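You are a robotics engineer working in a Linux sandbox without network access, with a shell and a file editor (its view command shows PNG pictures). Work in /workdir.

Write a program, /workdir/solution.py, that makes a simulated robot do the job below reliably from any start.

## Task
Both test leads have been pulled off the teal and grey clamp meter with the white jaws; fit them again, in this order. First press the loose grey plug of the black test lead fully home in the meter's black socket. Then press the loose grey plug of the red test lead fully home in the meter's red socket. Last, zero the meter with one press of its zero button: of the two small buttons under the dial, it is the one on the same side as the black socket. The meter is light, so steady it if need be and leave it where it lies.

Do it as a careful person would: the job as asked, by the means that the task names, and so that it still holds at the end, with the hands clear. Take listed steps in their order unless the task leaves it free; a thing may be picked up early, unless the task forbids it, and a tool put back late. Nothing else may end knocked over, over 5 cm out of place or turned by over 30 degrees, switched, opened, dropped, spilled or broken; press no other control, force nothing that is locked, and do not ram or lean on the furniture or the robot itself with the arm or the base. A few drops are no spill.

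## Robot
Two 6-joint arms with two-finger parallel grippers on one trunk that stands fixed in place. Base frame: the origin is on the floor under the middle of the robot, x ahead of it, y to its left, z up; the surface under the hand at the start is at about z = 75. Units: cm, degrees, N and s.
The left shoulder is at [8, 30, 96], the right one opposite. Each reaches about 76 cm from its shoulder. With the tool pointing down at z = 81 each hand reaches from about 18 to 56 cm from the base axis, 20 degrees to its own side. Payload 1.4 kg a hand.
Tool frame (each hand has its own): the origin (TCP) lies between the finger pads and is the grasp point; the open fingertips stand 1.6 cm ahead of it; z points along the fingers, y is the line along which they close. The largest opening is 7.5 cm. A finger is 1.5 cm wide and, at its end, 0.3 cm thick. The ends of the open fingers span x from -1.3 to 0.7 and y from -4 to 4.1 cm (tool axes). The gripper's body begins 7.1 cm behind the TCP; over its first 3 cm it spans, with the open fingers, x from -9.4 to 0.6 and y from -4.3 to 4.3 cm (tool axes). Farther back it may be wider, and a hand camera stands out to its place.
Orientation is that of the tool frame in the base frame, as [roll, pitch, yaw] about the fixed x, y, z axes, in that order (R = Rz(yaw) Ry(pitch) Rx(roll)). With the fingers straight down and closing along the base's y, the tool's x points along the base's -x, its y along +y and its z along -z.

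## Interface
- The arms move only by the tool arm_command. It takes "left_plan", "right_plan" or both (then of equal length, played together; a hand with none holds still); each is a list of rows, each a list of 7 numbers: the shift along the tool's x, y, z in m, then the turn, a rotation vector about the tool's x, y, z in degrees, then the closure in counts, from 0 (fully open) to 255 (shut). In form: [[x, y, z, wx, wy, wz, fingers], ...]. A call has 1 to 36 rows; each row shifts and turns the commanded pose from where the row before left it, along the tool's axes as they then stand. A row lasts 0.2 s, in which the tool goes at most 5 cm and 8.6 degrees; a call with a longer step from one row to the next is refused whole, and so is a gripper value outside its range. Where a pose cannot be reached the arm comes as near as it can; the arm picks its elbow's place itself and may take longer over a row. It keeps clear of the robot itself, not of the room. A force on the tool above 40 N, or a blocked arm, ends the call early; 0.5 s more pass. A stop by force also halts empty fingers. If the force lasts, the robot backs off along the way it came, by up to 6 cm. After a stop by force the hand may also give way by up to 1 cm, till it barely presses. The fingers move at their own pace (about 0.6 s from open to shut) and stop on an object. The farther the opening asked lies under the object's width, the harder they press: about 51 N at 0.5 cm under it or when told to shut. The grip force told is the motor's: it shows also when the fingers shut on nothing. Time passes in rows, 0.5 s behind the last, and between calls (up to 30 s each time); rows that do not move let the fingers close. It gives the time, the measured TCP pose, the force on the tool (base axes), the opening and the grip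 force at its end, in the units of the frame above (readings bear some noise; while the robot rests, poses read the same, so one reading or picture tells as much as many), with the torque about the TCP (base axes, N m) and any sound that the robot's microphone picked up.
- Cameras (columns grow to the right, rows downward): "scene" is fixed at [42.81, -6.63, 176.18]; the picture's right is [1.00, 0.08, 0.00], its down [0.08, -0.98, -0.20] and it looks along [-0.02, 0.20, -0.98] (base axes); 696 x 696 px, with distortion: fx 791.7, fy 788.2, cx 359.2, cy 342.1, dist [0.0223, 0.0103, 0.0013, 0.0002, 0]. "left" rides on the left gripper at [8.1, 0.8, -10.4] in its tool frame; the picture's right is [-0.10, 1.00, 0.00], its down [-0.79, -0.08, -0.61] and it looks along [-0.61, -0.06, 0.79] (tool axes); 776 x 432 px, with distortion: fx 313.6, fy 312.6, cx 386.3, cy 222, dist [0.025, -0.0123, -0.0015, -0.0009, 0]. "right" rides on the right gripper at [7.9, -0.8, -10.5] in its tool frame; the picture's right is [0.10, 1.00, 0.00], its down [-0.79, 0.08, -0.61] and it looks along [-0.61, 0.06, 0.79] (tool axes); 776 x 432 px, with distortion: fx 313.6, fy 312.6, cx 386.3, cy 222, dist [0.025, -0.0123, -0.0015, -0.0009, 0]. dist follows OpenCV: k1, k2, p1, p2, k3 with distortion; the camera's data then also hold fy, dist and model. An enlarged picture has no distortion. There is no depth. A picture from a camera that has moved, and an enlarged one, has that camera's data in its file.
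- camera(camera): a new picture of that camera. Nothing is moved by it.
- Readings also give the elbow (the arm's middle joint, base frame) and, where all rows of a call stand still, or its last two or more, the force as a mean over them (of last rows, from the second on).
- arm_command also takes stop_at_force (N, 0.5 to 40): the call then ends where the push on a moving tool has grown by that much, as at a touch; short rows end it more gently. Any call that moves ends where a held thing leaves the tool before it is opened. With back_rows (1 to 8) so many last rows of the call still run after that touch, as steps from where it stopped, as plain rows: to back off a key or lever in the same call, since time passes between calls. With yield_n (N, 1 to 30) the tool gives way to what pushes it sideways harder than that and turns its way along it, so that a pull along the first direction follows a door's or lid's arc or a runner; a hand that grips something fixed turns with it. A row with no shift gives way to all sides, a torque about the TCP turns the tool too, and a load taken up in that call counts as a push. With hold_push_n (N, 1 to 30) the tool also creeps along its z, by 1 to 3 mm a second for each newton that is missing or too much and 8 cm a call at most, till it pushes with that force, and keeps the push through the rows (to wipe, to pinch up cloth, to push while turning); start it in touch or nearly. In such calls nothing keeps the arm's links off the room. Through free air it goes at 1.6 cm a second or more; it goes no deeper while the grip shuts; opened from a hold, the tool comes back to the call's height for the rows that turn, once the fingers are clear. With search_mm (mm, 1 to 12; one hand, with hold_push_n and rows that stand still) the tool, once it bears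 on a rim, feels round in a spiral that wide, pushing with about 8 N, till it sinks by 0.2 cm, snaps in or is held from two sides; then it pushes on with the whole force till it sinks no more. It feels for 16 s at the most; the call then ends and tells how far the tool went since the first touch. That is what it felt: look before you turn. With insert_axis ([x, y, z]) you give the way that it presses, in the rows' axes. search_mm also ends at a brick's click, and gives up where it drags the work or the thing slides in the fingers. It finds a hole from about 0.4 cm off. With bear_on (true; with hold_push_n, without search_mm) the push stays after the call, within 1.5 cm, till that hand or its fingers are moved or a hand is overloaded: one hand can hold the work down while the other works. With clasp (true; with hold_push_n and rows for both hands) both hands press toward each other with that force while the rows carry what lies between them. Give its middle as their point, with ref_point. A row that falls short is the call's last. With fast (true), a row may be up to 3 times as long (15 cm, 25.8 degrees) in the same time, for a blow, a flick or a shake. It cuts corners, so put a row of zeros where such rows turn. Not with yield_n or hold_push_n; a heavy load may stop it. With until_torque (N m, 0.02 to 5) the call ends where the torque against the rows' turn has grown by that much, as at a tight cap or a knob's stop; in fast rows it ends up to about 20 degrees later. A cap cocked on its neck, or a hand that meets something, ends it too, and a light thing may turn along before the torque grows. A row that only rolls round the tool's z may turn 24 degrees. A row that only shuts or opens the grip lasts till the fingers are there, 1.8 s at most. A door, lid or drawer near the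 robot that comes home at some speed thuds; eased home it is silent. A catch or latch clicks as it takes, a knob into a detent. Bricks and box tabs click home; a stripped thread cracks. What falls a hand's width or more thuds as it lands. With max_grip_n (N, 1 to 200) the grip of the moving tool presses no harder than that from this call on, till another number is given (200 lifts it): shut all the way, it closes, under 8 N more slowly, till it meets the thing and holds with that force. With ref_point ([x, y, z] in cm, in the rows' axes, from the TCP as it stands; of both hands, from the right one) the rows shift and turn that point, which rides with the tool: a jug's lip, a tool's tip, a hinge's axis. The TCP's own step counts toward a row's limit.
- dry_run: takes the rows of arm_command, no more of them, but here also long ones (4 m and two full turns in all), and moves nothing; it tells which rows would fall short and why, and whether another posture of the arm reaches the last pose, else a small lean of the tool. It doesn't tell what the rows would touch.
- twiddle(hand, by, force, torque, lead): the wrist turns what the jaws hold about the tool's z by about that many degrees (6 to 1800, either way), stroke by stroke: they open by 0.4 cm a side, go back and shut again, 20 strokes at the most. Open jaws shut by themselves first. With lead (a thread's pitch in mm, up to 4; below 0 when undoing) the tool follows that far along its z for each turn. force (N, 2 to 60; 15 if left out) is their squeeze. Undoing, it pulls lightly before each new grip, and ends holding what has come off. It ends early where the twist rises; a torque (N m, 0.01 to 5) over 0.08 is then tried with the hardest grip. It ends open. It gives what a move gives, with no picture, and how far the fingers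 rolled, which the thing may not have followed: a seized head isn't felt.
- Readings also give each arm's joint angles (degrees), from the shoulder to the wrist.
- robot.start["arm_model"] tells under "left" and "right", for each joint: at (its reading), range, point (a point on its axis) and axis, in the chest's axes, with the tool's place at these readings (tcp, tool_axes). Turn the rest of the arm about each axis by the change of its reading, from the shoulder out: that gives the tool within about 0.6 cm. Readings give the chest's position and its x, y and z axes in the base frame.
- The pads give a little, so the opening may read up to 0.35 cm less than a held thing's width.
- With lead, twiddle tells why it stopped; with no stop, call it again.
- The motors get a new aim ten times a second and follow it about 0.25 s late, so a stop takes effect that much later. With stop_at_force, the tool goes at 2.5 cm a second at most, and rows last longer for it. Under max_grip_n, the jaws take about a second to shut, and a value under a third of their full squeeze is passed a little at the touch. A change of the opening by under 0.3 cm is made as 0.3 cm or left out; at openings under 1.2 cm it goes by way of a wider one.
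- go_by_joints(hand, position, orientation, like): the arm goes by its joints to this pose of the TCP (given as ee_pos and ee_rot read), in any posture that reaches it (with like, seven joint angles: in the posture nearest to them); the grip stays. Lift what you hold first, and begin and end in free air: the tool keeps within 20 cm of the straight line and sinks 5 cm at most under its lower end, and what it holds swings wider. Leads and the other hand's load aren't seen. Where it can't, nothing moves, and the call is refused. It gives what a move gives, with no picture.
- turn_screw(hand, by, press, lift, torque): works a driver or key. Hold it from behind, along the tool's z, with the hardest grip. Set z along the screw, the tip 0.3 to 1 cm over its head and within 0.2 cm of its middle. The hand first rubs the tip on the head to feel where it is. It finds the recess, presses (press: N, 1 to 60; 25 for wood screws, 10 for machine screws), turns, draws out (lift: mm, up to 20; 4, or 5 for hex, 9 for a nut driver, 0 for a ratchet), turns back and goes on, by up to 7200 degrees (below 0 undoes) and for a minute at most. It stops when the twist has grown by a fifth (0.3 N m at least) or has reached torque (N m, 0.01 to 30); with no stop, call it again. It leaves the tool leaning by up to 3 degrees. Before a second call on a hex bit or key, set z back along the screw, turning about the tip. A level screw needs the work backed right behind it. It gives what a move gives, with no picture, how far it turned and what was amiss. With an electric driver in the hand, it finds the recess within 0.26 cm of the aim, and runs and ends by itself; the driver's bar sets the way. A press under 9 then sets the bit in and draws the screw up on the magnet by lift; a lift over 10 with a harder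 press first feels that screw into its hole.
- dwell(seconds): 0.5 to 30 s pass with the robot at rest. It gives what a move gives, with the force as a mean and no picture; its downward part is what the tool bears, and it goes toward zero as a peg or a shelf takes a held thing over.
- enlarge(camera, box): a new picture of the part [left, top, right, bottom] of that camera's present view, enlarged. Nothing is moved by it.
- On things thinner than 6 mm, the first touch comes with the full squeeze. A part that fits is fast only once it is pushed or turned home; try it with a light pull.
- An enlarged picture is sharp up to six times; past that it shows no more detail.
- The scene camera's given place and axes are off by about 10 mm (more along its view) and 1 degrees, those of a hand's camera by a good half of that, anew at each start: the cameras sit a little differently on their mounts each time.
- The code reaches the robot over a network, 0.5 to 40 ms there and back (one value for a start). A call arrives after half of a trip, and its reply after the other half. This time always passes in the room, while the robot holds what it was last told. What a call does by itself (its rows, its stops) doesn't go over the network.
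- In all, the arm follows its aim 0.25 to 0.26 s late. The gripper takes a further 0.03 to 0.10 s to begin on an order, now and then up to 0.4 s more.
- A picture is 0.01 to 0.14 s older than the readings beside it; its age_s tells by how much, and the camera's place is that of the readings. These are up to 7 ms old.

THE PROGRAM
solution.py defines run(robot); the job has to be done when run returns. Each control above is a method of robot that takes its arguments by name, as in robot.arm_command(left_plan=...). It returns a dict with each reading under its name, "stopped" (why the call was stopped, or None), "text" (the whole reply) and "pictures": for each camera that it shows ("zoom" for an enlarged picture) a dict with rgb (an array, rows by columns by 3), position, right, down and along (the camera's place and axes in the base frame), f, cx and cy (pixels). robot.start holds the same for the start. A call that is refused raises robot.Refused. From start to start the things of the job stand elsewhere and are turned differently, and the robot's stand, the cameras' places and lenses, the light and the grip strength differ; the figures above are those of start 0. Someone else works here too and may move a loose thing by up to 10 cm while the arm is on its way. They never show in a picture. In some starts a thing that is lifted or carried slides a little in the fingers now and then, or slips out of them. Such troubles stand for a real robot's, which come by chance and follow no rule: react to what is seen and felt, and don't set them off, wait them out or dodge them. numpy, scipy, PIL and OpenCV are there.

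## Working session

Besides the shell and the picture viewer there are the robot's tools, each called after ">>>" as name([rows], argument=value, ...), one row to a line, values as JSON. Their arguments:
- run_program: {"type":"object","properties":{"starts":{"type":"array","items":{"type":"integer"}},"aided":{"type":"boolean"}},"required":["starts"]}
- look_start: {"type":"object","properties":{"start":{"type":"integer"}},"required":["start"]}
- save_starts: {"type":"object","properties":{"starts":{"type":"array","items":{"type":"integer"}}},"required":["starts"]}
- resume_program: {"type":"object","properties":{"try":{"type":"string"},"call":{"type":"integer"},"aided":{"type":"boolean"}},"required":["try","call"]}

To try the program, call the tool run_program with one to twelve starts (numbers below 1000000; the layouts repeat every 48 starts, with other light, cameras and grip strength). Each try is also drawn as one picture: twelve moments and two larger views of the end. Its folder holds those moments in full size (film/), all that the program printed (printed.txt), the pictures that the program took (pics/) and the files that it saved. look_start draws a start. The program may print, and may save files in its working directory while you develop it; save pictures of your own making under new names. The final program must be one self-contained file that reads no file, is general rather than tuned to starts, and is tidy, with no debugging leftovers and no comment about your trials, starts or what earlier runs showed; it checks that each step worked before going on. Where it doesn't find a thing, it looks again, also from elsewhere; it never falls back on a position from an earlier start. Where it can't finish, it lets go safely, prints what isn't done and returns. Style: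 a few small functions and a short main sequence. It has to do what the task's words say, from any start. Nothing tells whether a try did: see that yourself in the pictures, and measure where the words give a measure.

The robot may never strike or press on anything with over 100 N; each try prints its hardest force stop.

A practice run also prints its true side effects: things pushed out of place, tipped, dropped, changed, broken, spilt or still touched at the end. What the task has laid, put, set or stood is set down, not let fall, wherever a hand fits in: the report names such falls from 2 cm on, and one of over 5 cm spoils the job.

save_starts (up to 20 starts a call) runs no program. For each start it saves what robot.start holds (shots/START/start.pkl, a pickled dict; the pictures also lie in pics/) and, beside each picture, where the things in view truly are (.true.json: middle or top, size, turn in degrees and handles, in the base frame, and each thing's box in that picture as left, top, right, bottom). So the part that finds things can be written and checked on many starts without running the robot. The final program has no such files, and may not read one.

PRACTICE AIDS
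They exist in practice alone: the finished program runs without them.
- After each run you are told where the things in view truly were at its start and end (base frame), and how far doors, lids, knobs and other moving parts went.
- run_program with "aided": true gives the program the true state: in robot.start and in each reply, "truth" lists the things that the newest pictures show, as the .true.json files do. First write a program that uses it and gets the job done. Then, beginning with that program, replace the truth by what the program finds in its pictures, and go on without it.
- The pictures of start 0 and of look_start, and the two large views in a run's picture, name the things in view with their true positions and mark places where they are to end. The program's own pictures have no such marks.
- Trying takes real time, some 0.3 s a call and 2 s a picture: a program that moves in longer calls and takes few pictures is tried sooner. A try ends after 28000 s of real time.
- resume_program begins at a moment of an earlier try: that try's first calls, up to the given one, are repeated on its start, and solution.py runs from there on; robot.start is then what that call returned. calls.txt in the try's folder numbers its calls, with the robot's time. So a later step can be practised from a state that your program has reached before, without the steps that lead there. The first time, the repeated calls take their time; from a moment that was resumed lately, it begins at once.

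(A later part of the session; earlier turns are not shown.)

>>> run_program(starts=[312,313,314,315,316,317,318,319,320,321,322,323])

```text
start 312: the program ran to its end; ended at 345 s after 164 calls; force stops 0; side effects: none; picture: runs/042_start312/film.png
truly, at the start (base frame, cm): black meter plug middle [25.5, 3.4, 76.4], turned 9.0 degrees; clamp meter middle [47.1, 24.6, 76.5], turned 7.0 degrees; red meter plug middle [37.0, -14.7, 75.7], turned 39.0 degrees; meter zero button middle [46.9, 18.0, 78.1], slid to -0.0 (shut 0.0, open 0.1); circuit board middle [38.6, -31.6, 78.6], turned 177.0 degrees; board holder middle [38.6, -31.6, 77.9], turned 177.0 degrees; red hook-up wire middle [41.8, -23.6, 78.3]; blue hook-up wire middle [41.3, -23.4, 78.1]; black hook-up wire middle [42.0, -23.6, 78.0]; needle point three middle [39.6, -38.0, 78.8], turned to 0.2 degrees (shut 0.0, open -6.0); orange hook-up wire middle [42.5, -23.8, 77.7]; needle point two middle [40.9, -38.2, 78.8], turned to 0.2 degrees (shut 0.0, open -6.0); probe station middle [37.8, -35.5, 76.4], turned 176.0 degrees; needle point one middle [41.9, -38.2, 78.8], turned to 0.2 degrees (shut 0.0, open -6.0); teal hook-up wire middle [42.8, -23.9, 77.4]; clamp jaw trigger middle [43.6, 27.1, 76.5], turned to -0.0 degrees (shut 0.0, open 18.0)
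truly, at the end (base frame, cm): black meter plug middle [46.3, 13.4, 79.7], turned -151.0 degrees; clamp meter middle [47.0, 24.5, 76.5], turned 6.0 degrees; red meter plug middle [49.7, 13.0, 79.0], turned -49.0 degrees; meter zero button middle [46.7, 18.0, 78.1], slid to -0.0 (shut 0.0, open 0.1); probe needle seven middle [31.8, -44.1, 78.9], slid to 0.0 (shut 0.0, open 1.2); probe needle six middle [33.3, -44.5, 79.0], slid to 0.0 (shut 0.0, open 1.2); probe needle five middle [34.2, -44.4, 78.9], slid to 0.0 (shut 0.0, open 1.2); needle post seven middle [33.1, -40.4, 78.7], turned to 0.0 degrees (shut 0.0, open 25.0); needle post six middle [34.5, -40.5, 78.7], turned to 0.0 degrees (shut 0.0, open 25.0); needle post five middle [35.9, -40.5, 78.7], turned to 0.0 degrees (shut 0.0, open 25.0); probe needle three middle [37.0, -45.6, 79.0], slid to 0.0 (shut 0.0, open 0.4); probe needle four middle [37.2, -40.4, 78.9], slid to 0.0 (shut 0.0, open 1.2); test lead clip middle [38.6, -46.4, 79.7], turned 176.0 degrees; needle post four middle [37.4, -40.7, 78.7], turned to 0.0 degrees (shut 0.0, open 25.0); probe needle two middle [38.8, -45.6, 79.0], slid to 0.0 (shut 0.0, open 0.4); needle post three middle [38.9, -40.8, 78.7], turned to 0.0 degrees (shut 0.0, open 25.0)
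truly, parts that move: meter zero button slides from 0 (shut) to 1 (open) mm: -0 at the start, -0 to 0.8 on the way, -0 at the end; needle point three turns from 0 (shut) to -6 (open) degrees: 0.2 at the start, 0.2 to 0.2 on the way, 0.2 at the end; needle point two turns from 0 (shut) to -6 (open) degrees: 0.2 at the start, 0.2 to 0.2 on the way, 0.2 at the end; needle point one turns from 0 (shut) to -6 (open) degrees: 0.2 at the start, 0.2 to 0.2 on the way, 0.2 at the end; clamp jaw trigger turns from 0 (shut) to 18 (open) degrees: -0 at the start, -0 to -0 on the way, -0 at the end; ribbon cable turns from 0 (shut) to 80 (open) degrees: -0 at the start, -0 to -0 on the way, -0 at the end; ribbon cable turns from 0 (shut) to 80 (open) degrees: -0.1 at the start, -0.1 to -0.1 on the way, -0.1 at the end; probe needle seven slides from 0 (shut) to 12 (open) mm: 0 at the start, 0 to 0 on the way, 0 at the end

start 313: the program ran to its end; ended at 279 s after 169 calls; force stops 0; side effects: none; picture: runs/042_start313/film.png
truly, at the start (base frame, cm): black meter plug middle [45.2, 1.8, 76.2], turned 26.0 degrees; clamp meter middle [54.6, -4.0, 76.5], turned -90.0 degrees; red meter plug middle [39.4, -14.9, 75.7], turned 23.0 degrees; meter zero button middle [48.2, -2.9, 78.1], slid to -0.0 (shut 0.0, open 0.1); red hook-up wire middle [41.8, -28.6, 78.2]; blue hook-up wire middle [41.4, -28.4, 77.9]; black hook-up wire middle [42.0, -28.7, 78.0]; orange hook-up wire middle [42.5, -28.8, 77.7]; teal hook-up wire middle [42.8, -28.9, 77.4]; circuit board middle [38.6, -36.6, 78.6], turned 177.0 degrees; board holder middle [38.6, -36.6, 77.9], turned 177.0 degrees; ribbon cable middle [47.2, -27.6, 77.0], turned to 0.2 degrees (shut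 0.0, open 80.0); black test probe middle [36.0, -26.7, 75.6], turned -85.0 degrees; ribbon cable middle [46.4, -25.4, 76.6], turned to -0.0 degrees (shut 0.0, open 80.0); red test probe middle [33.1, -28.0, 75.6], turned -87.0 degrees; ribbon cable middle [49.7, -29.2, 77.1], turned to -0.1 degrees (shut 0.0, open 80.0)
truly, at the end (base frame, cm): black meter plug middle [44.7, -1.7, 79.7], turned 60.0 degrees; clamp meter middle [54.5, -4.0, 76.5], turned -90.0 degrees; red meter plug middle [45.1, -6.9, 79.0], turned -44.0 degrees; meter zero button middle [48.0, -2.9, 78.1], slid to -0.0 (shut 0.0, open 0.1); probe needle seven middle [31.8, -49.1, 78.9], slid to 0.0 (shut 0.0, open 1.2); needle post seven middle [33.1, -45.4, 78.7], turned to 0.0 degrees (shut 0.0, open 25.0); probe needle six middle [33.3, -49.5, 79.0], slid to 0.0 (shut 0.0, open 1.2); needle post six middle [34.5, -45.5, 78.7], turned to 0.0 degrees (shut 0.0, open 25.0); probe needle five middle [34.2, -49.4, 78.9], slid to 0.0 (shut 0.0, open 1.2); needle post five middle [35.9, -45.5, 78.7], turned to 0.0 degrees (shut 0.0, open 25.0); probe needle four middle [37.2, -45.4, 78.9], slid to 0.0 (shut 0.0, open 1.2); needle post four middle [37.4, -45.7, 78.7], turned to 0.0 degrees (shut 0.0, open 25.0); probe needle three middle [37.0, -50.6, 79.0], slid to 0.0 (shut 0.0, open 0.4); needle post three middle [38.9, -45.8, 78.7], turned to 0.0 degrees (shut 0.0, open 25.0); test lead clip middle [38.6, -51.4, 79.7], turned 176.0 degrees; needle point three middle [39.6, -43.0, 78.8], turned to 0.2 degrees (shut 0.0, open -6.0)
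truly, parts that move: meter zero button slides from 0 (shut) to 1 (open) mm: -0 at the start, -0 to 0.9 on the way, -0 at the end; ribbon cable turns from 0 (shut) to 80 (open) degrees: 0.2 at the start, 0.2 to 0.2 on the way, 0.2 at the end; ribbon cable turns from 0 (shut) to 80 (open) degrees: -0 at the start, -0 to -0 on the way, -0 at the end; ribbon cable turns from 0 (shut) to 80 (open) degrees: -0.1 at the start, -0.1 to -0.1 on the way, -0.1 at the end; ribbon cable turns from 0 (shut) to 80 (open) degrees: -0.1 at the start, -0.1 to -0.1 on the way, -0.1 at the end; probe needle seven slides from 0 (shut) to 12 (open) mm: 0 at the start, 0 to 0 on the way, 0 at the end; probe needle six slides from 0 (shut) to 12 (open) mm: 0 at the start, 0 to 0 on the way, 0 at the end; needle post six turns from 0 (shut) to 25 (open) degrees: 0 at the start, 0 to 0 on the way, 0 at the end

start 314: the program ran to its end; ended at 227 s after 151 calls; force stops 0; side effects: none; picture: runs/042_start314/film.png
truly, at the start (base frame, cm): black meter plug middle [29.6, 11.4, 76.3], turned 127.0 degrees; clamp meter middle [48.5, 24.9, 76.5], turned 4.0 degrees; red meter plug middle [47.3, 3.0, 75.5], turned 72.0 degrees; meter zero button middle [47.8, 18.4, 78.1], slid to -0.0 (shut 0.0, open 0.1); needle point three middle [39.6, -33.0, 78.8], turned to 0.2 degrees (shut 0.0, open -6.0); needle point two middle [40.9, -33.2, 78.8], turned to 0.2 degrees (shut 0.0, open -6.0); needle point one middle [41.9, -33.2, 78.8], turned to 0.2 degrees (shut 0.0, open -6.0); circuit board middle [38.6, -26.6, 78.6], turned 177.0 degrees; board holder middle [38.6, -26.6, 77.9], turned 177.0 degrees; probe needle four middle [37.2, -35.4, 78.9], slid to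 0.0 (shut 0.0, open 1.2); needle post three middle [38.9, -35.8, 78.7], turned to 0.0 degrees (shut 0.0, open 25.0); probe station middle [37.8, -30.5, 76.4], turned 176.0 degrees; needle post two middle [40.4, -36.0, 78.7], turned to 0.1 degrees (shut 0.0, open 25.0); needle post four middle [37.4, -35.7, 78.7], turned to 0.0 degrees (shut 0.0, open 25.0); needle post one middle [41.8, -36.2, 78.7], turned to 0.0 degrees (shut 0.0, open 9.0); needle post five middle [35.9, -35.5, 78.7], turned to 0.0 degrees (shut 0.0, open 25.0)
truly, at the end (base frame, cm): black meter plug middle [47.0, 14.2, 79.7], turned -170.0 degrees; clamp meter middle [48.5, 24.9, 76.5], turned 4.0 degrees; red meter plug middle [50.2, 13.3, 79.0], turned -66.0 degrees; meter zero button middle [47.8, 18.4, 78.1], slid to -0.0 (shut 0.0, open 0.1); probe needle seven middle [31.8, -39.1, 78.9], slid to 0.0 (shut 0.0, open 1.2); probe needle six middle [33.3, -39.5, 79.0], slid to 0.0 (shut 0.0, open 1.2); probe needle five middle [34.2, -39.4, 78.9], slid to 0.0 (shut 0.0, open 1.2); needle post seven middle [33.1, -35.4, 78.7], turned to 0.0 degrees (shut 0.0, open 25.0); probe needle three middle [37.0, -40.6, 79.0], slid to 0.0 (shut 0.0, open 0.4); test lead clip middle [38.6, -41.4, 79.7], turned 176.0 degrees; needle post six middle [34.5, -35.5, 78.7], turned to 0.0 degrees (shut 0.0, open 25.0); red test lead middle [30.2, -52.5, 75.9]; probe needle two middle [38.8, -40.6, 79.0], slid to 0.0 (shut 0.0, open 0.4); needle post five middle [35.9, -35.5, 78.7], turned to 0.0 degrees (shut 0.0, open 25.0); probe needle four middle [37.2, -35.4, 78.9], slid to 0.0 (shut 0.0, open 1.2); needle post four middle [37.4, -35.7, 78.7], turned to 0.0 degrees (shut 0.0, open 25.0)
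truly, parts that move: meter zero button slides from 0 (shut) to 1 (open) mm: -0 at the start, -0 to 1 on the way, -0 at the end; needle point three turns from 0 (shut) to -6 (open) degrees: 0.2 at the start, 0.2 to 0.2 on the way, 0.2 at the end; needle point two turns from 0 (shut) to -6 (open) degrees: 0.2 at the start, 0.2 to 0.2 on the way, 0.2 at the end; needle point one turns from 0 (shut) to -6 (open) degrees: 0.2 at the start, 0.2 to 0.2 on the way, 0.2 at the end; probe needle four slides from 0 (shut) to 12 (open) mm: 0 at the start, 0 to 0 on the way, 0 at the end; needle post three turns from 0 (shut) to 25 (open) degrees: 0 at the start, 0 to 0 on the way, 0 at the end; needle post two turns from 0 (shut) to 25 (open) degrees: 0.1 at the start, 0.1 to 0.1 on the way, 0.1 at the end; needle post four turns from 0 (shut) to 25 (open) degrees: 0 at the start, 0 to 0 on the way, 0 at the end

start 315: the program ran to its end; ended at 307 s after 180 calls; force stops 0; side effects: none; picture: runs/042_start315/film.png
truly, at the start (base frame, cm): black meter plug middle [39.8, 6.1, 76.3], turned 60.0 degrees; clamp meter middle [42.3, 22.7, 76.8], turned 61.0 degrees; red meter plug middle [30.9, 2.7, 75.6], turned -170.0 degrees; meter zero button middle [47.5, 18.6, 78.4], slid to -0.0 (shut 0.0, open 0.1); needle post six middle [39.5, -35.5, 78.7], turned to 0.0 degrees (shut 0.0, open 25.0); probe needle four middle [42.2, -35.4, 78.9], slid to 0.0 (shut 0.0, open 1.2); needle post seven middle [38.1, -35.4, 78.7], turned to 0.0 degrees (shut 0.0, open 25.0); needle post five middle [40.9, -35.5, 78.7], turned to 0.0 degrees (shut 0.0, open 25.0); needle point three middle [44.6, -33.0, 78.8], turned to 0.2 degrees (shut 0.0, open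 -6.0); needle post four middle [42.4, -35.7, 78.7], turned to 0.0 degrees (shut 0.0, open 25.0); circuit board middle [43.6, -26.6, 78.6], turned 177.0 degrees; needle point two middle [45.9, -33.2, 78.8], turned to 0.2 degrees (shut 0.0, open -6.0); probe station middle [42.8, -30.5, 76.4], turned 176.0 degrees; needle post three middle [43.9, -35.8, 78.7], turned to 0.0 degrees (shut 0.0, open 25.0); board holder middle [43.6, -26.6, 77.9], turned 177.0 degrees; needle point one middle [46.9, -33.2, 78.8], turned to 0.2 degrees (shut 0.0, open -6.0)
truly, at the end (base frame, cm): black meter plug middle [54.3, 16.4, 79.8], turned -131.0 degrees; clamp meter middle [45.1, 20.5, 76.8], turned 79.0 degrees; red meter plug middle [55.8, 18.2, 79.1], turned -42.0 degrees; meter zero button middle [51.3, 18.2, 78.3], slid to -0.0 (shut 0.0, open 0.1); probe needle seven middle [36.8, -39.1, 78.9], slid to 0.0 (shut 0.0, open 1.2); probe needle six middle [38.3, -39.5, 79.0], slid to 0.0 (shut 0.0, open 1.2); probe needle five middle [39.2, -39.4, 78.9], slid to 0.0 (shut 0.0, open 1.2); red test lead middle [35.2, -52.5, 75.9]; needle post seven middle [38.1, -35.4, 78.7], turned to 0.0 degrees (shut 0.0, open 25.0); needle post six middle [39.5, -35.5, 78.7], turned to 0.0 degrees (shut 0.0, open 25.0); probe needle three middle [42.0, -40.6, 79.0], slid to 0.0 (shut 0.0, open 0.4); test lead clip middle [43.6, -41.4, 79.7], turned 176.0 degrees; needle post five middle [40.9, -35.5, 78.7], turned to 0.0 degrees (shut 0.0, open 25.0); probe needle two middle [43.8, -40.6, 79.0], slid to 0.0 (shut 0.0, open 0.4); crocodile clip lever middle [41.7, -44.0, 75.7], turned to -0.0 degrees (shut 0.0, open 20.0); probe needle four middle [42.2, -35.4, 78.9], slid to 0.0 (shut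 0.0, open 1.2)
truly, parts that move: meter zero button slides from 0 (shut) to 1 (open) mm: -0 at the start, -0 to 0.9 on the way, -0 at the end; needle post six turns from 0 (shut) to 25 (open) degrees: 0 at the start, 0 to 0 on the way, 0 at the end; probe needle four slides from 0 (shut) to 12 (open) mm: 0 at the start, 0 to 0 on the way, 0 at the end; needle post seven turns from 0 (shut) to 25 (open) degrees: 0 at the start, 0 to 0 on the way, 0 at the end; needle post five turns from 0 (shut) to 25 (open) degrees: 0 at the start, 0 to 0 on the way, 0 at the end; needle point three turns from 0 (shut) to -6 (open) degrees: 0.2 at the start, 0.2 to 0.2 on the way, 0.2 at the end; needle post four turns from 0 (shut) to 25 (open) degrees: 0 at the start, 0 to 0 on the way, 0 at the end; needle point two turns from 0 (shut) to -6 (open) degrees: 0.2 at the start, 0.2 to 0.2 on the way, 0.2 at the end

start 316: the program ran to its end; ended at 267 s after 194 calls; force stops 0; side effects: none; picture: runs/042_start316/film.png
truly, at the start (base frame, cm): black meter plug middle [25.5, -10.1, 75.7], turned 155.0 degrees; clamp meter middle [32.5, -0.5, 76.9], turned 92.0 degrees; red meter plug middle [34.7, -17.2, 75.6], turned 83.0 degrees; meter zero button middle [39.0, -1.3, 78.5], slid to -0.0 (shut 0.0, open 0.1); red hook-up wire middle [41.8, -28.6, 78.3]; blue hook-up wire middle [41.3, -28.4, 78.1]; black hook-up wire middle [42.0, -28.6, 78.0]; orange hook-up wire middle [42.5, -28.8, 77.7]; teal hook-up wire middle [42.8, -28.9, 77.4]; circuit board middle [38.6, -36.6, 78.6], turned 177.0 degrees; board holder middle [38.6, -36.6, 77.9], turned 177.0 degrees; ribbon cable middle [47.2, -27.6, 77.0], turned to 0.1 degrees (shut 0.0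, open 80.0); black test probe middle [36.0, -26.7, 75.6], turned -85.0 degrees; ribbon cable middle [46.4, -25.4, 76.6], turned to -0.0 degrees (shut 0.0, open 80.0); red test probe middle [33.1, -28.0, 75.6], turned -87.0 degrees; ribbon cable middle [49.7, -29.2, 77.2], turned to -0.1 degrees (shut 0.0, open 80.0)
truly, at the end (base frame, cm): black meter plug middle [43.8, -1.3, 80.0], turned -30.0 degrees; clamp meter middle [32.5, -0.4, 76.9], turned 92.0 degrees; red meter plug middle [44.2, 0.9, 79.4], turned 23.0 degrees; meter zero button middle [39.0, -1.3, 78.5], slid to -0.0 (shut 0.0, open 0.1); probe needle seven middle [31.8, -49.1, 78.9], slid to 0.0 (shut 0.0, open 1.2); needle post seven middle [33.1, -45.4, 78.7], turned to 0.0 degrees (shut 0.0, open 25.0); probe needle six middle [33.3, -49.5, 79.0], slid to 0.0 (shut 0.0, open 1.2); needle post six middle [34.5, -45.5, 78.7], turned to 0.0 degrees (shut 0.0, open 25.0); probe needle five middle [34.2, -49.4, 78.9], slid to 0.0 (shut 0.0, open 1.2); needle post five middle [35.9, -45.5, 78.7], turned to 0.0 degrees (shut 0.0, open 25.0); probe needle four middle [37.2, -45.4, 78.9], slid to 0.0 (shut 0.0, open 1.2); needle post four middle [37.4, -45.7, 78.7], turned to 0.0 degrees (shut 0.0, open 25.0); probe needle three middle [37.0, -50.6, 79.0], slid to 0.0 (shut 0.0, open 0.4); test lead clip middle [38.6, -51.4, 79.7], turned 176.0 degrees; needle post three middle [38.9, -45.8, 78.7], turned to 0.0 degrees (shut 0.0, open 25.0); probe needle two middle [38.8, -50.6, 79.0], slid to 0.0 (shut 0.0, open 0.4)
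truly, parts that move: meter zero button slides from 0 (shut) to 1 (open) mm: -0 at the start, -0 to -0 on the way, -0 at the end; ribbon cable turns from 0 (shut) to 80 (open) degrees: 0.1 at the start, 0.1 to 0.1 on the way, 0.1 at the end; ribbon cable turns from 0 (shut) to 80 (open) degrees: -0 at the start, -0 to -0 on the way, -0 at the end; ribbon cable turns from 0 (shut) to 80 (open) degrees: -0.1 at the start, -0.1 to -0.1 on the way, -0.1 at the end; ribbon cable turns from 0 (shut) to 80 (open) degrees: -0.1 at the start, -0.1 to -0.1 on the way, -0.1 at the end; probe needle seven slides from 0 (shut) to 12 (open) mm: 0 at the start, 0 to 0 on the way, 0 at the end; needle post seven turns from 0 (shut) to 25 (open) degrees: 0 at the start, 0 to 0 on the way, 0 at the end; probe needle six slides from 0 (shut) to 12 (open) mm: 0 at the start, 0 to 0 on the way, 0 at the end

start 317: the program ran to its end; ended at 283 s after 179 calls; force stops 0; side effects: none; picture: runs/042_start317/film.png
truly, at the start (base frame, cm): black meter plug middle [45.1, -4.3, 76.3], turned 93.0 degrees; clamp meter middle [72.8, -6.7, 76.9], turned -82.0 degrees; red meter plug middle [39.6, -3.5, 75.7], turned -89.0 degrees; meter zero button middle [66.2, -6.4, 78.3], slid to -0.0 (shut 0.0, open 0.1); circuit board middle [48.6, -31.6, 78.6], turned 177.0 degrees; board holder middle [48.6, -31.6, 77.9], turned 177.0 degrees; needle post seven middle [43.1, -40.4, 78.7], turned to 0.0 degrees (shut 0.0, open 25.0); needle post six middle [44.5, -40.5, 78.7], turned to 0.0 degrees (shut 0.0, open 25.0); probe station middle [47.8, -35.5, 76.4], turned 176.0 degrees; red test probe middle [43.1, -23.0, 75.6], turned -87.0 degrees; needle post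 five middle [45.9, -40.5, 78.7], turned to 0.0 degrees (shut 0.0, open 25.0); probe needle four middle [47.2, -40.4, 78.9], slid to 0.0 (shut 0.0, open 1.2); needle point three middle [49.6, -38.0, 78.8], turned to 0.2 degrees (shut 0.0, open -6.0); needle post four middle [47.4, -40.7, 78.7], turned to 0.0 degrees (shut 0.0, open 25.0); black test probe middle [46.0, -21.7, 75.6], turned -85.0 degrees; needle point two middle [50.9, -38.2, 78.8], turned to 0.2 degrees (shut 0.0, open -6.0)
truly, at the end (base frame, cm): black meter plug middle [63.3, -5.6, 79.7], turned 38.0 degrees; clamp meter middle [72.7, -6.5, 76.8], turned -81.0 degrees; red meter plug middle [61.3, -9.7, 79.5], turned -132.0 degrees; meter zero button middle [66.1, -6.3, 78.3], slid to -0.0 (shut 0.0, open 0.1); probe needle seven middle [41.8, -44.1, 78.9], slid to 0.0 (shut 0.0, open 1.2); probe needle six middle [43.3, -44.5, 79.0], slid to 0.0 (shut 0.0, open 1.2); needle post seven middle [43.1, -40.4, 78.7], turned to 0.0 degrees (shut 0.0, open 25.0); probe needle five middle [44.2, -44.4, 78.9], slid to 0.0 (shut 0.0, open 1.2); needle post six middle [44.5, -40.5, 78.7], turned to 0.0 degrees (shut 0.0, open 25.0); needle post five middle [45.9, -40.5, 78.7], turned to 0.0 degrees (shut 0.0, open 25.0); probe needle three middle [47.0, -45.6, 79.0], slid to 0.0 (shut 0.0, open 0.4); probe needle four middle [47.2, -40.4, 78.9], slid to 0.0 (shut 0.0, open 1.2); red test lead middle [40.2, -57.5, 75.9]; needle post four middle [47.4, -40.7, 78.7], turned to 0.0 degrees (shut 0.0, open 25.0); test lead clip middle [48.6, -46.4, 79.7], turned 176.0 degrees; needle post three middle [48.9, -40.8, 78.7], turned to 0.0 degrees (shut 0.0, open 25.0)
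truly, parts that move: meter zero button slides from 0 (shut) to 1 (open) mm: -0 at the start, -0 to 0.5 on the way, -0 at the end; needle post seven turns from 0 (shut) to 25 (open) degrees: 0 at the start, 0 to 0 on the way, 0 at the end; needle post six turns from 0 (shut) to 25 (open) degrees: 0 at the start, 0 to 0 on the way, 0 at the end; needle post five turns from 0 (shut) to 25 (open) degrees: 0 at the start, 0 to 0 on the way, 0 at the end; probe needle four slides from 0 (shut) to 12 (open) mm: 0 at the start, 0 to 0 on the way, 0 at the end; needle point three turns from 0 (shut) to -6 (open) degrees: 0.2 at the start, 0.2 to 0.2 on the way, 0.2 at the end; needle post four turns from 0 (shut) to 25 (open) degrees: 0 at the start, 0 to 0 on the way, 0 at the end; needle point two turns from 0 (shut) to -6 (open) degrees: 0.2 at the start, 0.2 to 0.2 on the way, 0.2 at the end

start 318: the program ran to its end; ended at 209 s after 138 calls; force stops 0; side effects: none; picture: runs/042_start318/film.png
truly, at the start (base frame, cm): black meter plug middle [40.2, 5.8, 76.4], turned -174.0 degrees; clamp meter middle [48.6, 15.3, 76.5], turned 81.0 degrees; red meter plug middle [39.8, 0.2, 75.7], turned 18.0 degrees; meter zero button middle [54.8, 13.2, 78.1], slid to -0.0 (shut 0.0, open 0.1); needle post seven middle [43.1, -35.4, 78.7], turned to 0.0 degrees (shut 0.0, open 25.0); needle post six middle [44.5, -35.5, 78.7], turned to 0.0 degrees (shut 0.0, open 25.0); needle post five middle [45.9, -35.5, 78.7], turned to 0.0 degrees (shut 0.0, open 25.0); probe needle four middle [47.2, -35.4, 78.9], slid to 0.0 (shut 0.0, open 1.2); probe needle seven middle [41.8, -39.1, 78.9], slid to 0.0 (shut 0.0, open 1.2); needle post four middle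 [47.4, -35.7, 78.7], turned to 0.0 degrees (shut 0.0, open 25.0); probe needle six middle [43.3, -39.5, 79.0], slid to 0.0 (shut 0.0, open 1.2); probe station middle [47.8, -30.5, 76.4], turned 176.0 degrees; probe needle five middle [44.2, -39.4, 78.9], slid to 0.0 (shut 0.0, open 1.2); circuit board middle [48.6, -26.6, 78.6], turned 177.0 degrees; needle point three middle [49.6, -33.0, 78.8], turned to 0.2 degrees (shut 0.0, open -6.0); board holder middle [48.6, -26.6, 77.9], turned 177.0 degrees
truly, at the end (base frame, cm): black meter plug middle [57.1, 12.2, 79.7], turned -178.0 degrees; clamp meter middle [48.6, 15.2, 76.5], turned 81.0 degrees; red meter plug middle [60.4, 14.5, 79.0], turned 13.0 degrees; meter zero button middle [54.8, 13.2, 78.1], slid to -0.0 (shut 0.0, open 0.1); probe needle seven middle [41.8, -39.1, 78.9], slid to 0.0 (shut 0.0, open 1.2); probe needle six middle [43.3, -39.5, 79.0], slid to 0.0 (shut 0.0, open 1.2); red test lead middle [40.2, -52.5, 75.9]; probe needle five middle [44.2, -39.4, 78.9], slid to 0.0 (shut 0.0, open 1.2); needle post seven middle [43.1, -35.4, 78.7], turned to 0.0 degrees (shut 0.0, open 25.0); needle post six middle [44.5, -35.5, 78.7], turned to 0.0 degrees (shut 0.0, open 25.0); probe needle three middle [47.0, -40.6, 79.0], slid to -0.0 (shut 0.0, open 0.4); needle post five middle [45.9, -35.5, 78.7], turned to 0.0 degrees (shut 0.0, open 25.0); test lead clip middle [48.6, -41.4, 79.7], turned 176.0 degrees; crocodile clip lever middle [46.7, -44.0, 75.7], turned to -0.0 degrees (shut 0.0, open 20.0); probe needle two middle [48.8, -40.6, 79.0], slid to 0.0 (shut 0.0, open 0.4); probe needle four middle [47.2, -35.4, 78.9], slid to 0.0 (shut 0.0, open 1.2)
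truly, parts that move: meter zero button slides from 0 (shut) to 1 (open) mm: -0 at the start, -0 to 0.7 on the way, -0 at the end; needle post seven turns from 0 (shut) to 25 (open) degrees: 0 at the start, 0 to 0 on the way, 0 at the end; needle post six turns from 0 (shut) to 25 (open) degrees: 0 at the start, 0 to 0 on the way, 0 at the end; needle post five turns from 0 (shut) to 25 (open) degrees: 0 at the start, 0 to 0 on the way, 0 at the end; probe needle four slides from 0 (shut) to 12 (open) mm: 0 at the start, 0 to 0 on the way, 0 at the end; probe needle seven slides from 0 (shut) to 12 (open) mm: 0 at the start, 0 to 0 on the way, 0 at the end; needle post four turns from 0 (shut) to 25 (open) degrees: 0 at the start, 0 to 0 on the way, 0 at the end; probe needle six slides from 0 (shut) to 12 (open) mm: 0 at the start, 0 to 0 on the way, 0 at the end

start 319: the program ran to its end; ended at 260 s after 176 calls; force stops 0; side effects: none; picture: runs/042_start319/film.png
truly, at the start (base frame, cm): black meter plug middle [25.4, 3.0, 76.4], turned 76.0 degrees; clamp meter middle [45.7, 24.1, 76.5], turned 1.0 degrees; red meter plug middle [27.3, -7.2, 75.7], turned -107.0 degrees; meter zero button middle [44.6, 17.6, 78.1], slid to -0.0 (shut 0.0, open 0.1); needle point three middle [39.6, -33.0, 78.8], turned to 0.2 degrees (shut 0.0, open -6.0); needle point two middle [40.9, -33.2, 78.8], turned to 0.2 degrees (shut 0.0, open -6.0); needle point one middle [41.9, -33.2, 78.8], turned to 0.2 degrees (shut 0.0, open -6.0); circuit board middle [38.6, -26.6, 78.6], turned 177.0 degrees; probe needle four middle [37.2, -35.4, 78.9], slid to 0.0 (shut 0.0, open 1.2); board holder middle [38.6, -26.6, 77.9], turned 177.0 degrees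; needle post three middle [38.9, -35.8, 78.7], turned to 0.0 degrees (shut 0.0, open 25.0); needle post two middle [40.4, -36.0, 78.7], turned to 0.1 degrees (shut 0.0, open 25.0); needle post four middle [37.4, -35.7, 78.7], turned to 0.0 degrees (shut 0.0, open 25.0); probe station middle [37.8, -30.5, 76.4], turned 176.0 degrees; needle post one middle [41.8, -36.2, 78.7], turned to 0.0 degrees (shut 0.0, open 9.0); needle post five middle [35.9, -35.5, 78.7], turned to 0.0 degrees (shut 0.0, open 25.0)
truly, at the end (base frame, cm): black meter plug middle [43.5, 14.1, 79.7], turned 162.0 degrees; clamp meter middle [45.7, 24.2, 76.5], turned 1.0 degrees; red meter plug middle [46.9, 12.5, 79.0], turned -67.0 degrees; meter zero button middle [44.7, 17.7, 78.1], slid to -0.0 (shut 0.0, open 0.1); probe needle seven middle [31.8, -39.1, 78.9], slid to 0.0 (shut 0.0, open 1.2); probe needle six middle [33.3, -39.5, 79.0], slid to 0.0 (shut 0.0, open 1.2); probe needle five middle [34.2, -39.4, 78.9], slid to 0.0 (shut 0.0, open 1.2); probe needle three middle [37.0, -40.6, 79.0], slid to 0.0 (shut 0.0, open 0.4); needle post seven middle [33.1, -35.4, 78.7], turned to 0.0 degrees (shut 0.0, open 25.0); test lead clip middle [38.6, -41.4, 79.7], turned 176.0 degrees; red test lead middle [30.2, -52.5, 75.9]; needle post six middle [34.5, -35.5, 78.7], turned to 0.0 degrees (shut 0.0, open 25.0); probe needle two middle [38.8, -40.6, 79.0], slid to 0.0 (shut 0.0, open 0.4); needle post five middle [35.9, -35.5, 78.7], turned to 0.0 degrees (shut 0.0, open 25.0); probe needle four middle [37.2, -35.4, 78.9], slid to 0.0 (shut 0.0, open 1.2); crocodile clip lever middle [36.7, -44.0, 75.7], turned to -0.0 degrees (shut 0.0, open 20.0)
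truly, parts that move: meter zero button slides from 0 (shut) to 1 (open) mm: -0 at the start, -0 to 1 on the way, -0 at the end; needle point three turns from 0 (shut) to -6 (open) degrees: 0.2 at the start, 0.2 to 0.2 on the way, 0.2 at the end; needle point two turns from 0 (shut) to -6 (open) degrees: 0.2 at the start, 0.2 to 0.2 on the way, 0.2 at the end; needle point one turns from 0 (shut) to -6 (open) degrees: 0.2 at the start, 0.2 to 0.2 on the way, 0.2 at the end; probe needle four slides from 0 (shut) to 12 (open) mm: 0 at the start, 0 to 0 on the way, 0 at the end; needle post three turns from 0 (shut) to 25 (open) degrees: 0 at the start, 0 to 0 on the way, 0 at the end; needle post two turns from 0 (shut) to 25 (open) degrees: 0.1 at the start, 0.1 to 0.1 on the way, 0.1 at the end; needle post four turns from 0 (shut) to 25 (open) degrees: 0 at the start, 0 to 0 on the way, 0 at the end

start 320: the program ran to its end; ended at 220 s after 143 calls; force stops 0; side effects: none; picture: runs/042_start320/film.png
truly, at the start (base frame, cm): black meter plug middle [39.8, 15.5, 76.4], turned 100.0 degrees; clamp meter middle [55.5, -9.7, 76.5], turned -82.0 degrees; red meter plug middle [32.0, -7.7, 75.8], turned -171.0 degrees; meter zero button middle [48.9, -9.5, 78.1], slid to -0.0 (shut 0.0, open 0.1); red hook-up wire middle [41.8, -28.6, 78.3]; blue hook-up wire middle [41.3, -28.4, 78.1]; black hook-up wire middle [42.0, -28.6, 78.0]; orange hook-up wire middle [42.5, -28.8, 77.7]; teal hook-up wire middle [42.8, -28.9, 77.4]; circuit board middle [38.6, -36.6, 78.6], turned 177.0 degrees; board holder middle [38.6, -36.6, 77.9], turned 177.0 degrees; ribbon cable middle [47.2, -27.6, 77.0], turned to 0.1 degrees (shut 0.0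, open 80.0); black test probe middle [36.0, -26.7, 75.6], turned -85.0 degrees; ribbon cable middle [46.4, -25.4, 76.6], turned to -0.0 degrees (shut 0.0, open 80.0); red test probe middle [33.1, -28.0, 75.6], turned -87.0 degrees; ribbon cable middle [49.7, -29.2, 77.2], turned to -0.1 degrees (shut 0.0, open 80.0)
truly, at the end (base frame, cm): black meter plug middle [44.8, -8.9, 79.7], turned 97.0 degrees; clamp meter middle [55.5, -9.7, 76.5], turned -82.0 degrees; red meter plug middle [44.3, -11.3, 79.0], turned 173.0 degrees; meter zero button middle [49.0, -9.5, 78.1], slid to -0.0 (shut 0.0, open 0.1); probe needle seven middle [31.8, -49.1, 78.9], slid to 0.0 (shut 0.0, open 1.2); needle post seven middle [33.1, -45.4, 78.7], turned to 0.0 degrees (shut 0.0, open 25.0); probe needle six middle [33.3, -49.5, 79.0], slid to 0.0 (shut 0.0, open 1.2); needle post six middle [34.5, -45.5, 78.7], turned to 0.0 degrees (shut 0.0, open 25.0); probe needle five middle [34.2, -49.4, 78.9], slid to 0.0 (shut 0.0, open 1.2); needle post five middle [35.9, -45.5, 78.7], turned to 0.0 degrees (shut 0.0, open 25.0); probe needle four middle [37.2, -45.4, 78.9], slid to 0.0 (shut 0.0, open 1.2); needle post four middle [37.4, -45.7, 78.7], turned to 0.0 degrees (shut 0.0, open 25.0); probe needle three middle [37.0, -50.6, 79.0], slid to 0.0 (shut 0.0, open 0.4); needle post three middle [38.9, -45.8, 78.7], turned to 0.0 degrees (shut 0.0, open 25.0); test lead clip middle [38.6, -51.4, 79.7], turned 176.0 degrees; needle point three middle [39.6, -43.0, 78.8], turned to 0.2 degrees (shut 0.0, open -6.0)
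truly, parts that move: meter zero button slides from 0 (shut) to 1 (open) mm: -0 at the start, -0 to 0.9 on the way, -0 at the end; ribbon cable turns from 0 (shut) to 80 (open) degrees: 0.1 at the start, 0.1 to 0.1 on the way, 0.1 at the end; ribbon cable turns from 0 (shut) to 80 (open) degrees: -0 at the start, -0 to -0 on the way, -0 at the end; ribbon cable turns from 0 (shut) to 80 (open) degrees: -0.1 at the start, -0.1 to -0.1 on the way, -0.1 at the end; ribbon cable turns from 0 (shut) to 80 (open) degrees: -0.1 at the start, -0.1 to -0.1 on the way, -0.1 at the end; meter hold button slides from 0 (shut) to 1 (open) mm: -0 at the start, -0 to -0 on the way, -0 at the end; ribbon cable turns from 0 (shut) to 80 (open) degrees: -0.1 at the start, -0.1 to -0.1 on the way, -0.1 at the end; probe needle six slides from 0 (shut) to 12 (open) mm: 0 at the start, 0 to 0 on the way, 0 at the end

start 321: the program ran to its end; ended at 227 s after 151 calls; force stops 0; side effects: none; picture: runs/042_start321/film.png
truly, at the start (base frame, cm): black meter plug middle [35.3, 23.5, 75.8], turned 125.0 degrees; clamp meter middle [49.7, 11.6, 76.5], turned 0.0 degrees; red meter plug middle [45.7, -7.9, 75.7], turned -155.0 degrees; meter zero button middle [48.6, 5.1, 78.1], slid to -0.0 (shut 0.0, open 0.1); needle post seven middle [43.1, -35.4, 78.7], turned to 0.0 degrees (shut 0.0, open 25.0); needle post six middle [44.5, -35.5, 78.7], turned to 0.0 degrees (shut 0.0, open 25.0); needle post five middle [45.9, -35.5, 78.7], turned to 0.0 degrees (shut 0.0, open 25.0); probe needle four middle [47.2, -35.4, 78.9], slid to 0.0 (shut 0.0, open 1.2); probe needle seven middle [41.8, -39.1, 78.9], slid to 0.0 (shut 0.0, open 1.2); needle post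 four middle [47.4, -35.7, 78.7], turned to 0.0 degrees (shut 0.0, open 25.0); probe needle six middle [43.3, -39.5, 79.0], slid to 0.0 (shut 0.0, open 1.2); probe station middle [47.8, -30.5, 76.4], turned 176.0 degrees; probe needle five middle [44.2, -39.4, 78.9], slid to 0.0 (shut 0.0, open 1.2); circuit board middle [48.6, -26.6, 78.6], turned 177.0 degrees; needle point three middle [49.6, -33.0, 78.8], turned to 0.2 degrees (shut 0.0, open -6.0); board holder middle [48.6, -26.6, 77.9], turned 177.0 degrees
truly, at the end (base frame, cm): black meter plug middle [47.2, 1.9, 79.7], turned 149.0 degrees; clamp meter middle [49.6, 11.6, 76.5], turned 0.0 degrees; red meter plug middle [50.7, -0.1, 79.0], turned -63.0 degrees; meter zero button middle [48.5, 5.2, 78.1], slid to -0.0 (shut 0.0, open 0.1); probe needle seven middle [41.8, -39.1, 78.9], slid to 0.0 (shut 0.0, open 1.2); probe needle six middle [43.3, -39.5, 79.0], slid to 0.0 (shut 0.0, open 1.2); probe needle five middle [44.2, -39.4, 78.9], slid to 0.0 (shut 0.0, open 1.2); red test lead middle [40.2, -52.5, 75.9]; needle post seven middle [43.1, -35.4, 78.7], turned to 0.0 degrees (shut 0.0, open 25.0); needle post six middle [44.5, -35.5, 78.7], turned to 0.0 degrees (shut 0.0, open 25.0); probe needle three middle [47.0, -40.6, 79.0], slid to 0.0 (shut 0.0, open 0.4); needle post five middle [45.9, -35.5, 78.7], turned to 0.0 degrees (shut 0.0, open 25.0); test lead clip middle [48.6, -41.4, 79.7], turned 176.0 degrees; probe needle four middle [47.2, -35.4, 78.9], slid to 0.0 (shut 0.0, open 1.2); crocodile clip lever middle [46.7, -44.0, 75.7], turned to -0.0 degrees (shut 0.0, open 20.0); probe needle two middle [48.8, -40.6, 79.0], slid to 0.0 (shut 0.0, open 0.4)
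truly, parts that move: meter zero button slides from 0 (shut) to 1 (open) mm: -0 at the start, -0 to 0.6 on the way, -0 at the end; needle post seven turns from 0 (shut) to 25 (open) degrees: 0 at the start, 0 to 0 on the way, 0 at the end; needle post six turns from 0 (shut) to 25 (open) degrees: 0 at the start, 0 to 0 on the way, 0 at the end; needle post five turns from 0 (shut) to 25 (open) degrees: 0 at the start, 0 to 0 on the way, 0 at the end; probe needle four slides from 0 (shut) to 12 (open) mm: 0 at the start, 0 to 0 on the way, 0 at the end; probe needle seven slides from 0 (shut) to 12 (open) mm: 0 at the start, 0 to 0 on the way, 0 at the end; needle post four turns from 0 (shut) to 25 (open) degrees: 0 at the start, 0 to 0 on the way, 0 at the end; probe needle six slides from 0 (shut) to 12 (open) mm: 0 at the start, 0 to 0 on the way, 0 at the end

start 322: the program ran to its end; ended at 291 s after 147 calls; force stops 0; side effects: none; picture: runs/042_start322/film.png
truly, at the start (base frame, cm): black meter plug middle [49.5, 6.5, 76.3], turned -157.0 degrees; clamp meter middle [71.9, -1.4, 76.8], turned -95.0 degrees; red meter plug middle [48.4, -6.5, 75.6], turned 171.0 degrees; meter zero button middle [65.5, 0.4, 78.3], slid to -0.0 (shut 0.0, open 0.1); needle post seven middle [43.1, -35.4, 78.7], turned to 0.0 degrees (shut 0.0, open 25.0); needle post six middle [44.5, -35.5, 78.7], turned to 0.0 degrees (shut 0.0, open 25.0); needle post five middle [45.9, -35.5, 78.7], turned to 0.0 degrees (shut 0.0, open 25.0); probe needle four middle [47.2, -35.4, 78.9], slid to 0.0 (shut 0.0, open 1.2); probe needle seven middle [41.8, -39.1, 78.9], slid to 0.0 (shut 0.0, open 1.2); needle post four middle [47.4, -35.7, 78.7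], turned to 0.0 degrees (shut 0.0, open 25.0); probe needle six middle [43.3, -39.5, 79.0], slid to 0.0 (shut 0.0, open 1.2); probe needle five middle [44.2, -39.4, 78.9], slid to 0.0 (shut 0.0, open 1.2); probe station middle [47.8, -30.5, 76.4], turned 176.0 degrees; circuit board middle [48.6, -26.6, 78.6], turned 177.0 degrees; needle point three middle [49.6, -33.0, 78.8], turned to 0.2 degrees (shut 0.0, open -6.0); board holder middle [48.6, -26.6, 77.9], turned 177.0 degrees
truly, at the end (base frame, cm): black meter plug middle [61.0, 1.5, 79.8], turned 128.0 degrees; clamp meter middle [72.0, -1.4, 76.8], turned -96.0 degrees; red meter plug middle [60.2, -1.0, 79.3], turned -164.0 degrees; meter zero button middle [65.7, 0.5, 78.3], slid to -0.0 (shut 0.0, open 0.1); probe needle seven middle [41.8, -39.1, 78.9], slid to 0.0 (shut 0.0, open 1.2); probe needle six middle [43.3, -39.5, 79.0], slid to 0.0 (shut 0.0, open 1.2); red test lead middle [40.2, -52.5, 75.9]; probe needle five middle [44.2, -39.4, 78.9], slid to 0.0 (shut 0.0, open 1.2); needle post seven middle [43.1, -35.4, 78.7], turned to 0.0 degrees (shut 0.0, open 25.0); needle post six middle [44.5, -35.5, 78.7], turned to 0.0 degrees (shut 0.0, open 25.0); probe needle three middle [47.0, -40.6, 79.0], slid to 0.0 (shut 0.0, open 0.4); needle post five middle [45.9, -35.5, 78.7], turned to 0.0 degrees (shut 0.0, open 25.0); test lead clip middle [48.6, -41.4, 79.7], turned 176.0 degrees; crocodile clip lever middle [46.7, -44.0, 75.7], turned to -0.0 degrees (shut 0.0, open 20.0); probe needle four middle [47.2, -35.4, 78.9], slid to 0.0 (shut 0.0, open 1.2); probe needle two middle [48.8, -40.6, 79.0], slid to 0.0 (shut 0.0, open 0.4)
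truly, parts that move: meter zero button slides from 0 (shut) to 1 (open) mm: -0 at the start, -0 to 0.9 on the way, -0 at the end; needle post seven turns from 0 (shut) to 25 (open) degrees: 0 at the start, 0 to 0 on the way, 0 at the end; needle post six turns from 0 (shut) to 25 (open) degrees: 0 at the start, 0 to 0 on the way, 0 at the end; needle post five turns from 0 (shut) to 25 (open) degrees: 0 at the start, 0 to 0 on the way, 0 at the end; probe needle four slides from 0 (shut) to 12 (open) mm: 0 at the start, 0 to 0 on the way, 0 at the end; probe needle seven slides from 0 (shut) to 12 (open) mm: 0 at the start, 0 to 0 on the way, 0 at the end; needle post four turns from 0 (shut) to 25 (open) degrees: 0 at the start, 0 to 0 on the way, 0 at the end; probe needle six slides from 0 (shut) to 12 (open) mm: 0 at the start, 0 to 0 on the way, 0 at the end

start 323: the program ran to its end; ended at 237 s after 176 calls; force stops 0; side effects: none; picture: runs/042_start323/film.png
truly, at the start (base frame, cm): black meter plug middle [34.3, 15.6, 76.4], turned 40.0 degrees; clamp meter middle [56.8, -3.3, 76.5], turned -85.0 degrees; red meter plug middle [43.4, -12.8, 75.7], turned -34.0 degrees; meter zero button middle [50.3, -2.7, 78.1], slid to -0.0 (shut 0.0, open 0.1); circuit board middle [43.6, -31.6, 78.6], turned 177.0 degrees; board holder middle [43.6, -31.6, 77.9], turned 177.0 degrees; probe station middle [42.8, -35.5, 76.4], turned 176.0 degrees; needle point three middle [44.6, -38.0, 78.8], turned to 0.2 degrees (shut 0.0, open -6.0); needle point two middle [45.9, -38.2, 78.8], turned to 0.2 degrees (shut 0.0, open -6.0); red hook-up wire middle [46.8, -23.6, 78.2]; probe needle four middle [42.2, -40.4, 78.9], slid to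 0.0 (shut 0.0, open 1.2); needle post six middle [39.5, -40.5, 78.7], turned to 0.0 degrees (shut 0.0, open 25.0); blue hook-up wire middle [46.3, -23.4, 78.0]; needle post seven middle [38.1, -40.4, 78.7], turned to 0.0 degrees (shut 0.0, open 25.0); needle post five middle [40.9, -40.5, 78.7], turned to 0.0 degrees (shut 0.0, open 25.0); needle point one middle [46.9, -38.2, 78.8], turned to 0.2 degrees (shut 0.0, open -6.0)
truly, at the end (base frame, cm): black meter plug middle [46.6, -1.8, 79.7], turned 70.0 degrees; clamp meter middle [56.6, -3.3, 76.5], turned -85.0 degrees; red meter plug middle [47.4, -7.1, 79.0], turned -45.0 degrees; meter zero button middle [50.1, -2.8, 78.1], slid to -0.0 (shut 0.0, open 0.1); probe needle seven middle [36.8, -44.1, 78.9], slid to 0.0 (shut 0.0, open 1.2); probe needle six middle [38.3, -44.5, 79.0], slid to 0.0 (shut 0.0, open 1.2); needle post seven middle [38.1, -40.4, 78.7], turned to 0.0 degrees (shut 0.0, open 25.0); probe needle five middle [39.2, -44.4, 78.9], slid to 0.0 (shut 0.0, open 1.2); needle post six middle [39.5, -40.5, 78.7], turned to 0.0 degrees (shut 0.0, open 25.0); needle post five middle [40.9, -40.5, 78.7], turned to 0.0 degrees (shut 0.0, open 25.0); probe needle three middle [42.0, -45.6, 79.0], slid to 0.0 (shut 0.0, open 0.4); probe needle four middle [42.2, -40.4, 78.9], slid to 0.0 (shut 0.0, open 1.2); needle post four middle [42.4, -40.7, 78.7], turned to 0.0 degrees (shut 0.0, open 25.0); test lead clip middle [43.6, -46.4, 79.7], turned 176.0 degrees; probe needle two middle [43.8, -45.6, 79.0], slid to 0.0 (shut 0.0, open 0.4); needle post three middle [43.9, -40.8, 78.7], turned to 0.0 degrees (shut 0.0, open 25.0)
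truly, parts that move: meter zero button slides from 0 (shut) to 1 (open) mm: -0 at the start, -0 to 0.6 on the way, -0 at the end; needle point three turns from 0 (shut) to -6 (open) degrees: 0.2 at the start, 0.2 to 0.2 on the way, 0.2 at the end; needle point two turns from 0 (shut) to -6 (open) degrees: 0.2 at the start, 0.2 to 0.2 on the way, 0.2 at the end; probe needle four slides from 0 (shut) to 12 (open) mm: 0 at the start, 0 to 0 on the way, 0 at the end; needle post six turns from 0 (shut) to 25 (open) degrees: 0 at the start, 0 to 0 on the way, 0 at the end; needle post seven turns from 0 (shut) to 25 (open) degrees: 0 at the start, 0 to 0 on the way, 0 at the end; needle post five turns from 0 (shut) to 25 (open) degrees: 0 at the start, 0 to 0 on the way, 0 at the end; needle point one turns from 0 (shut) to -6 (open) degrees: 0.2 at the start, 0.2 to 0.2 on the way, 0.2 at the end
```

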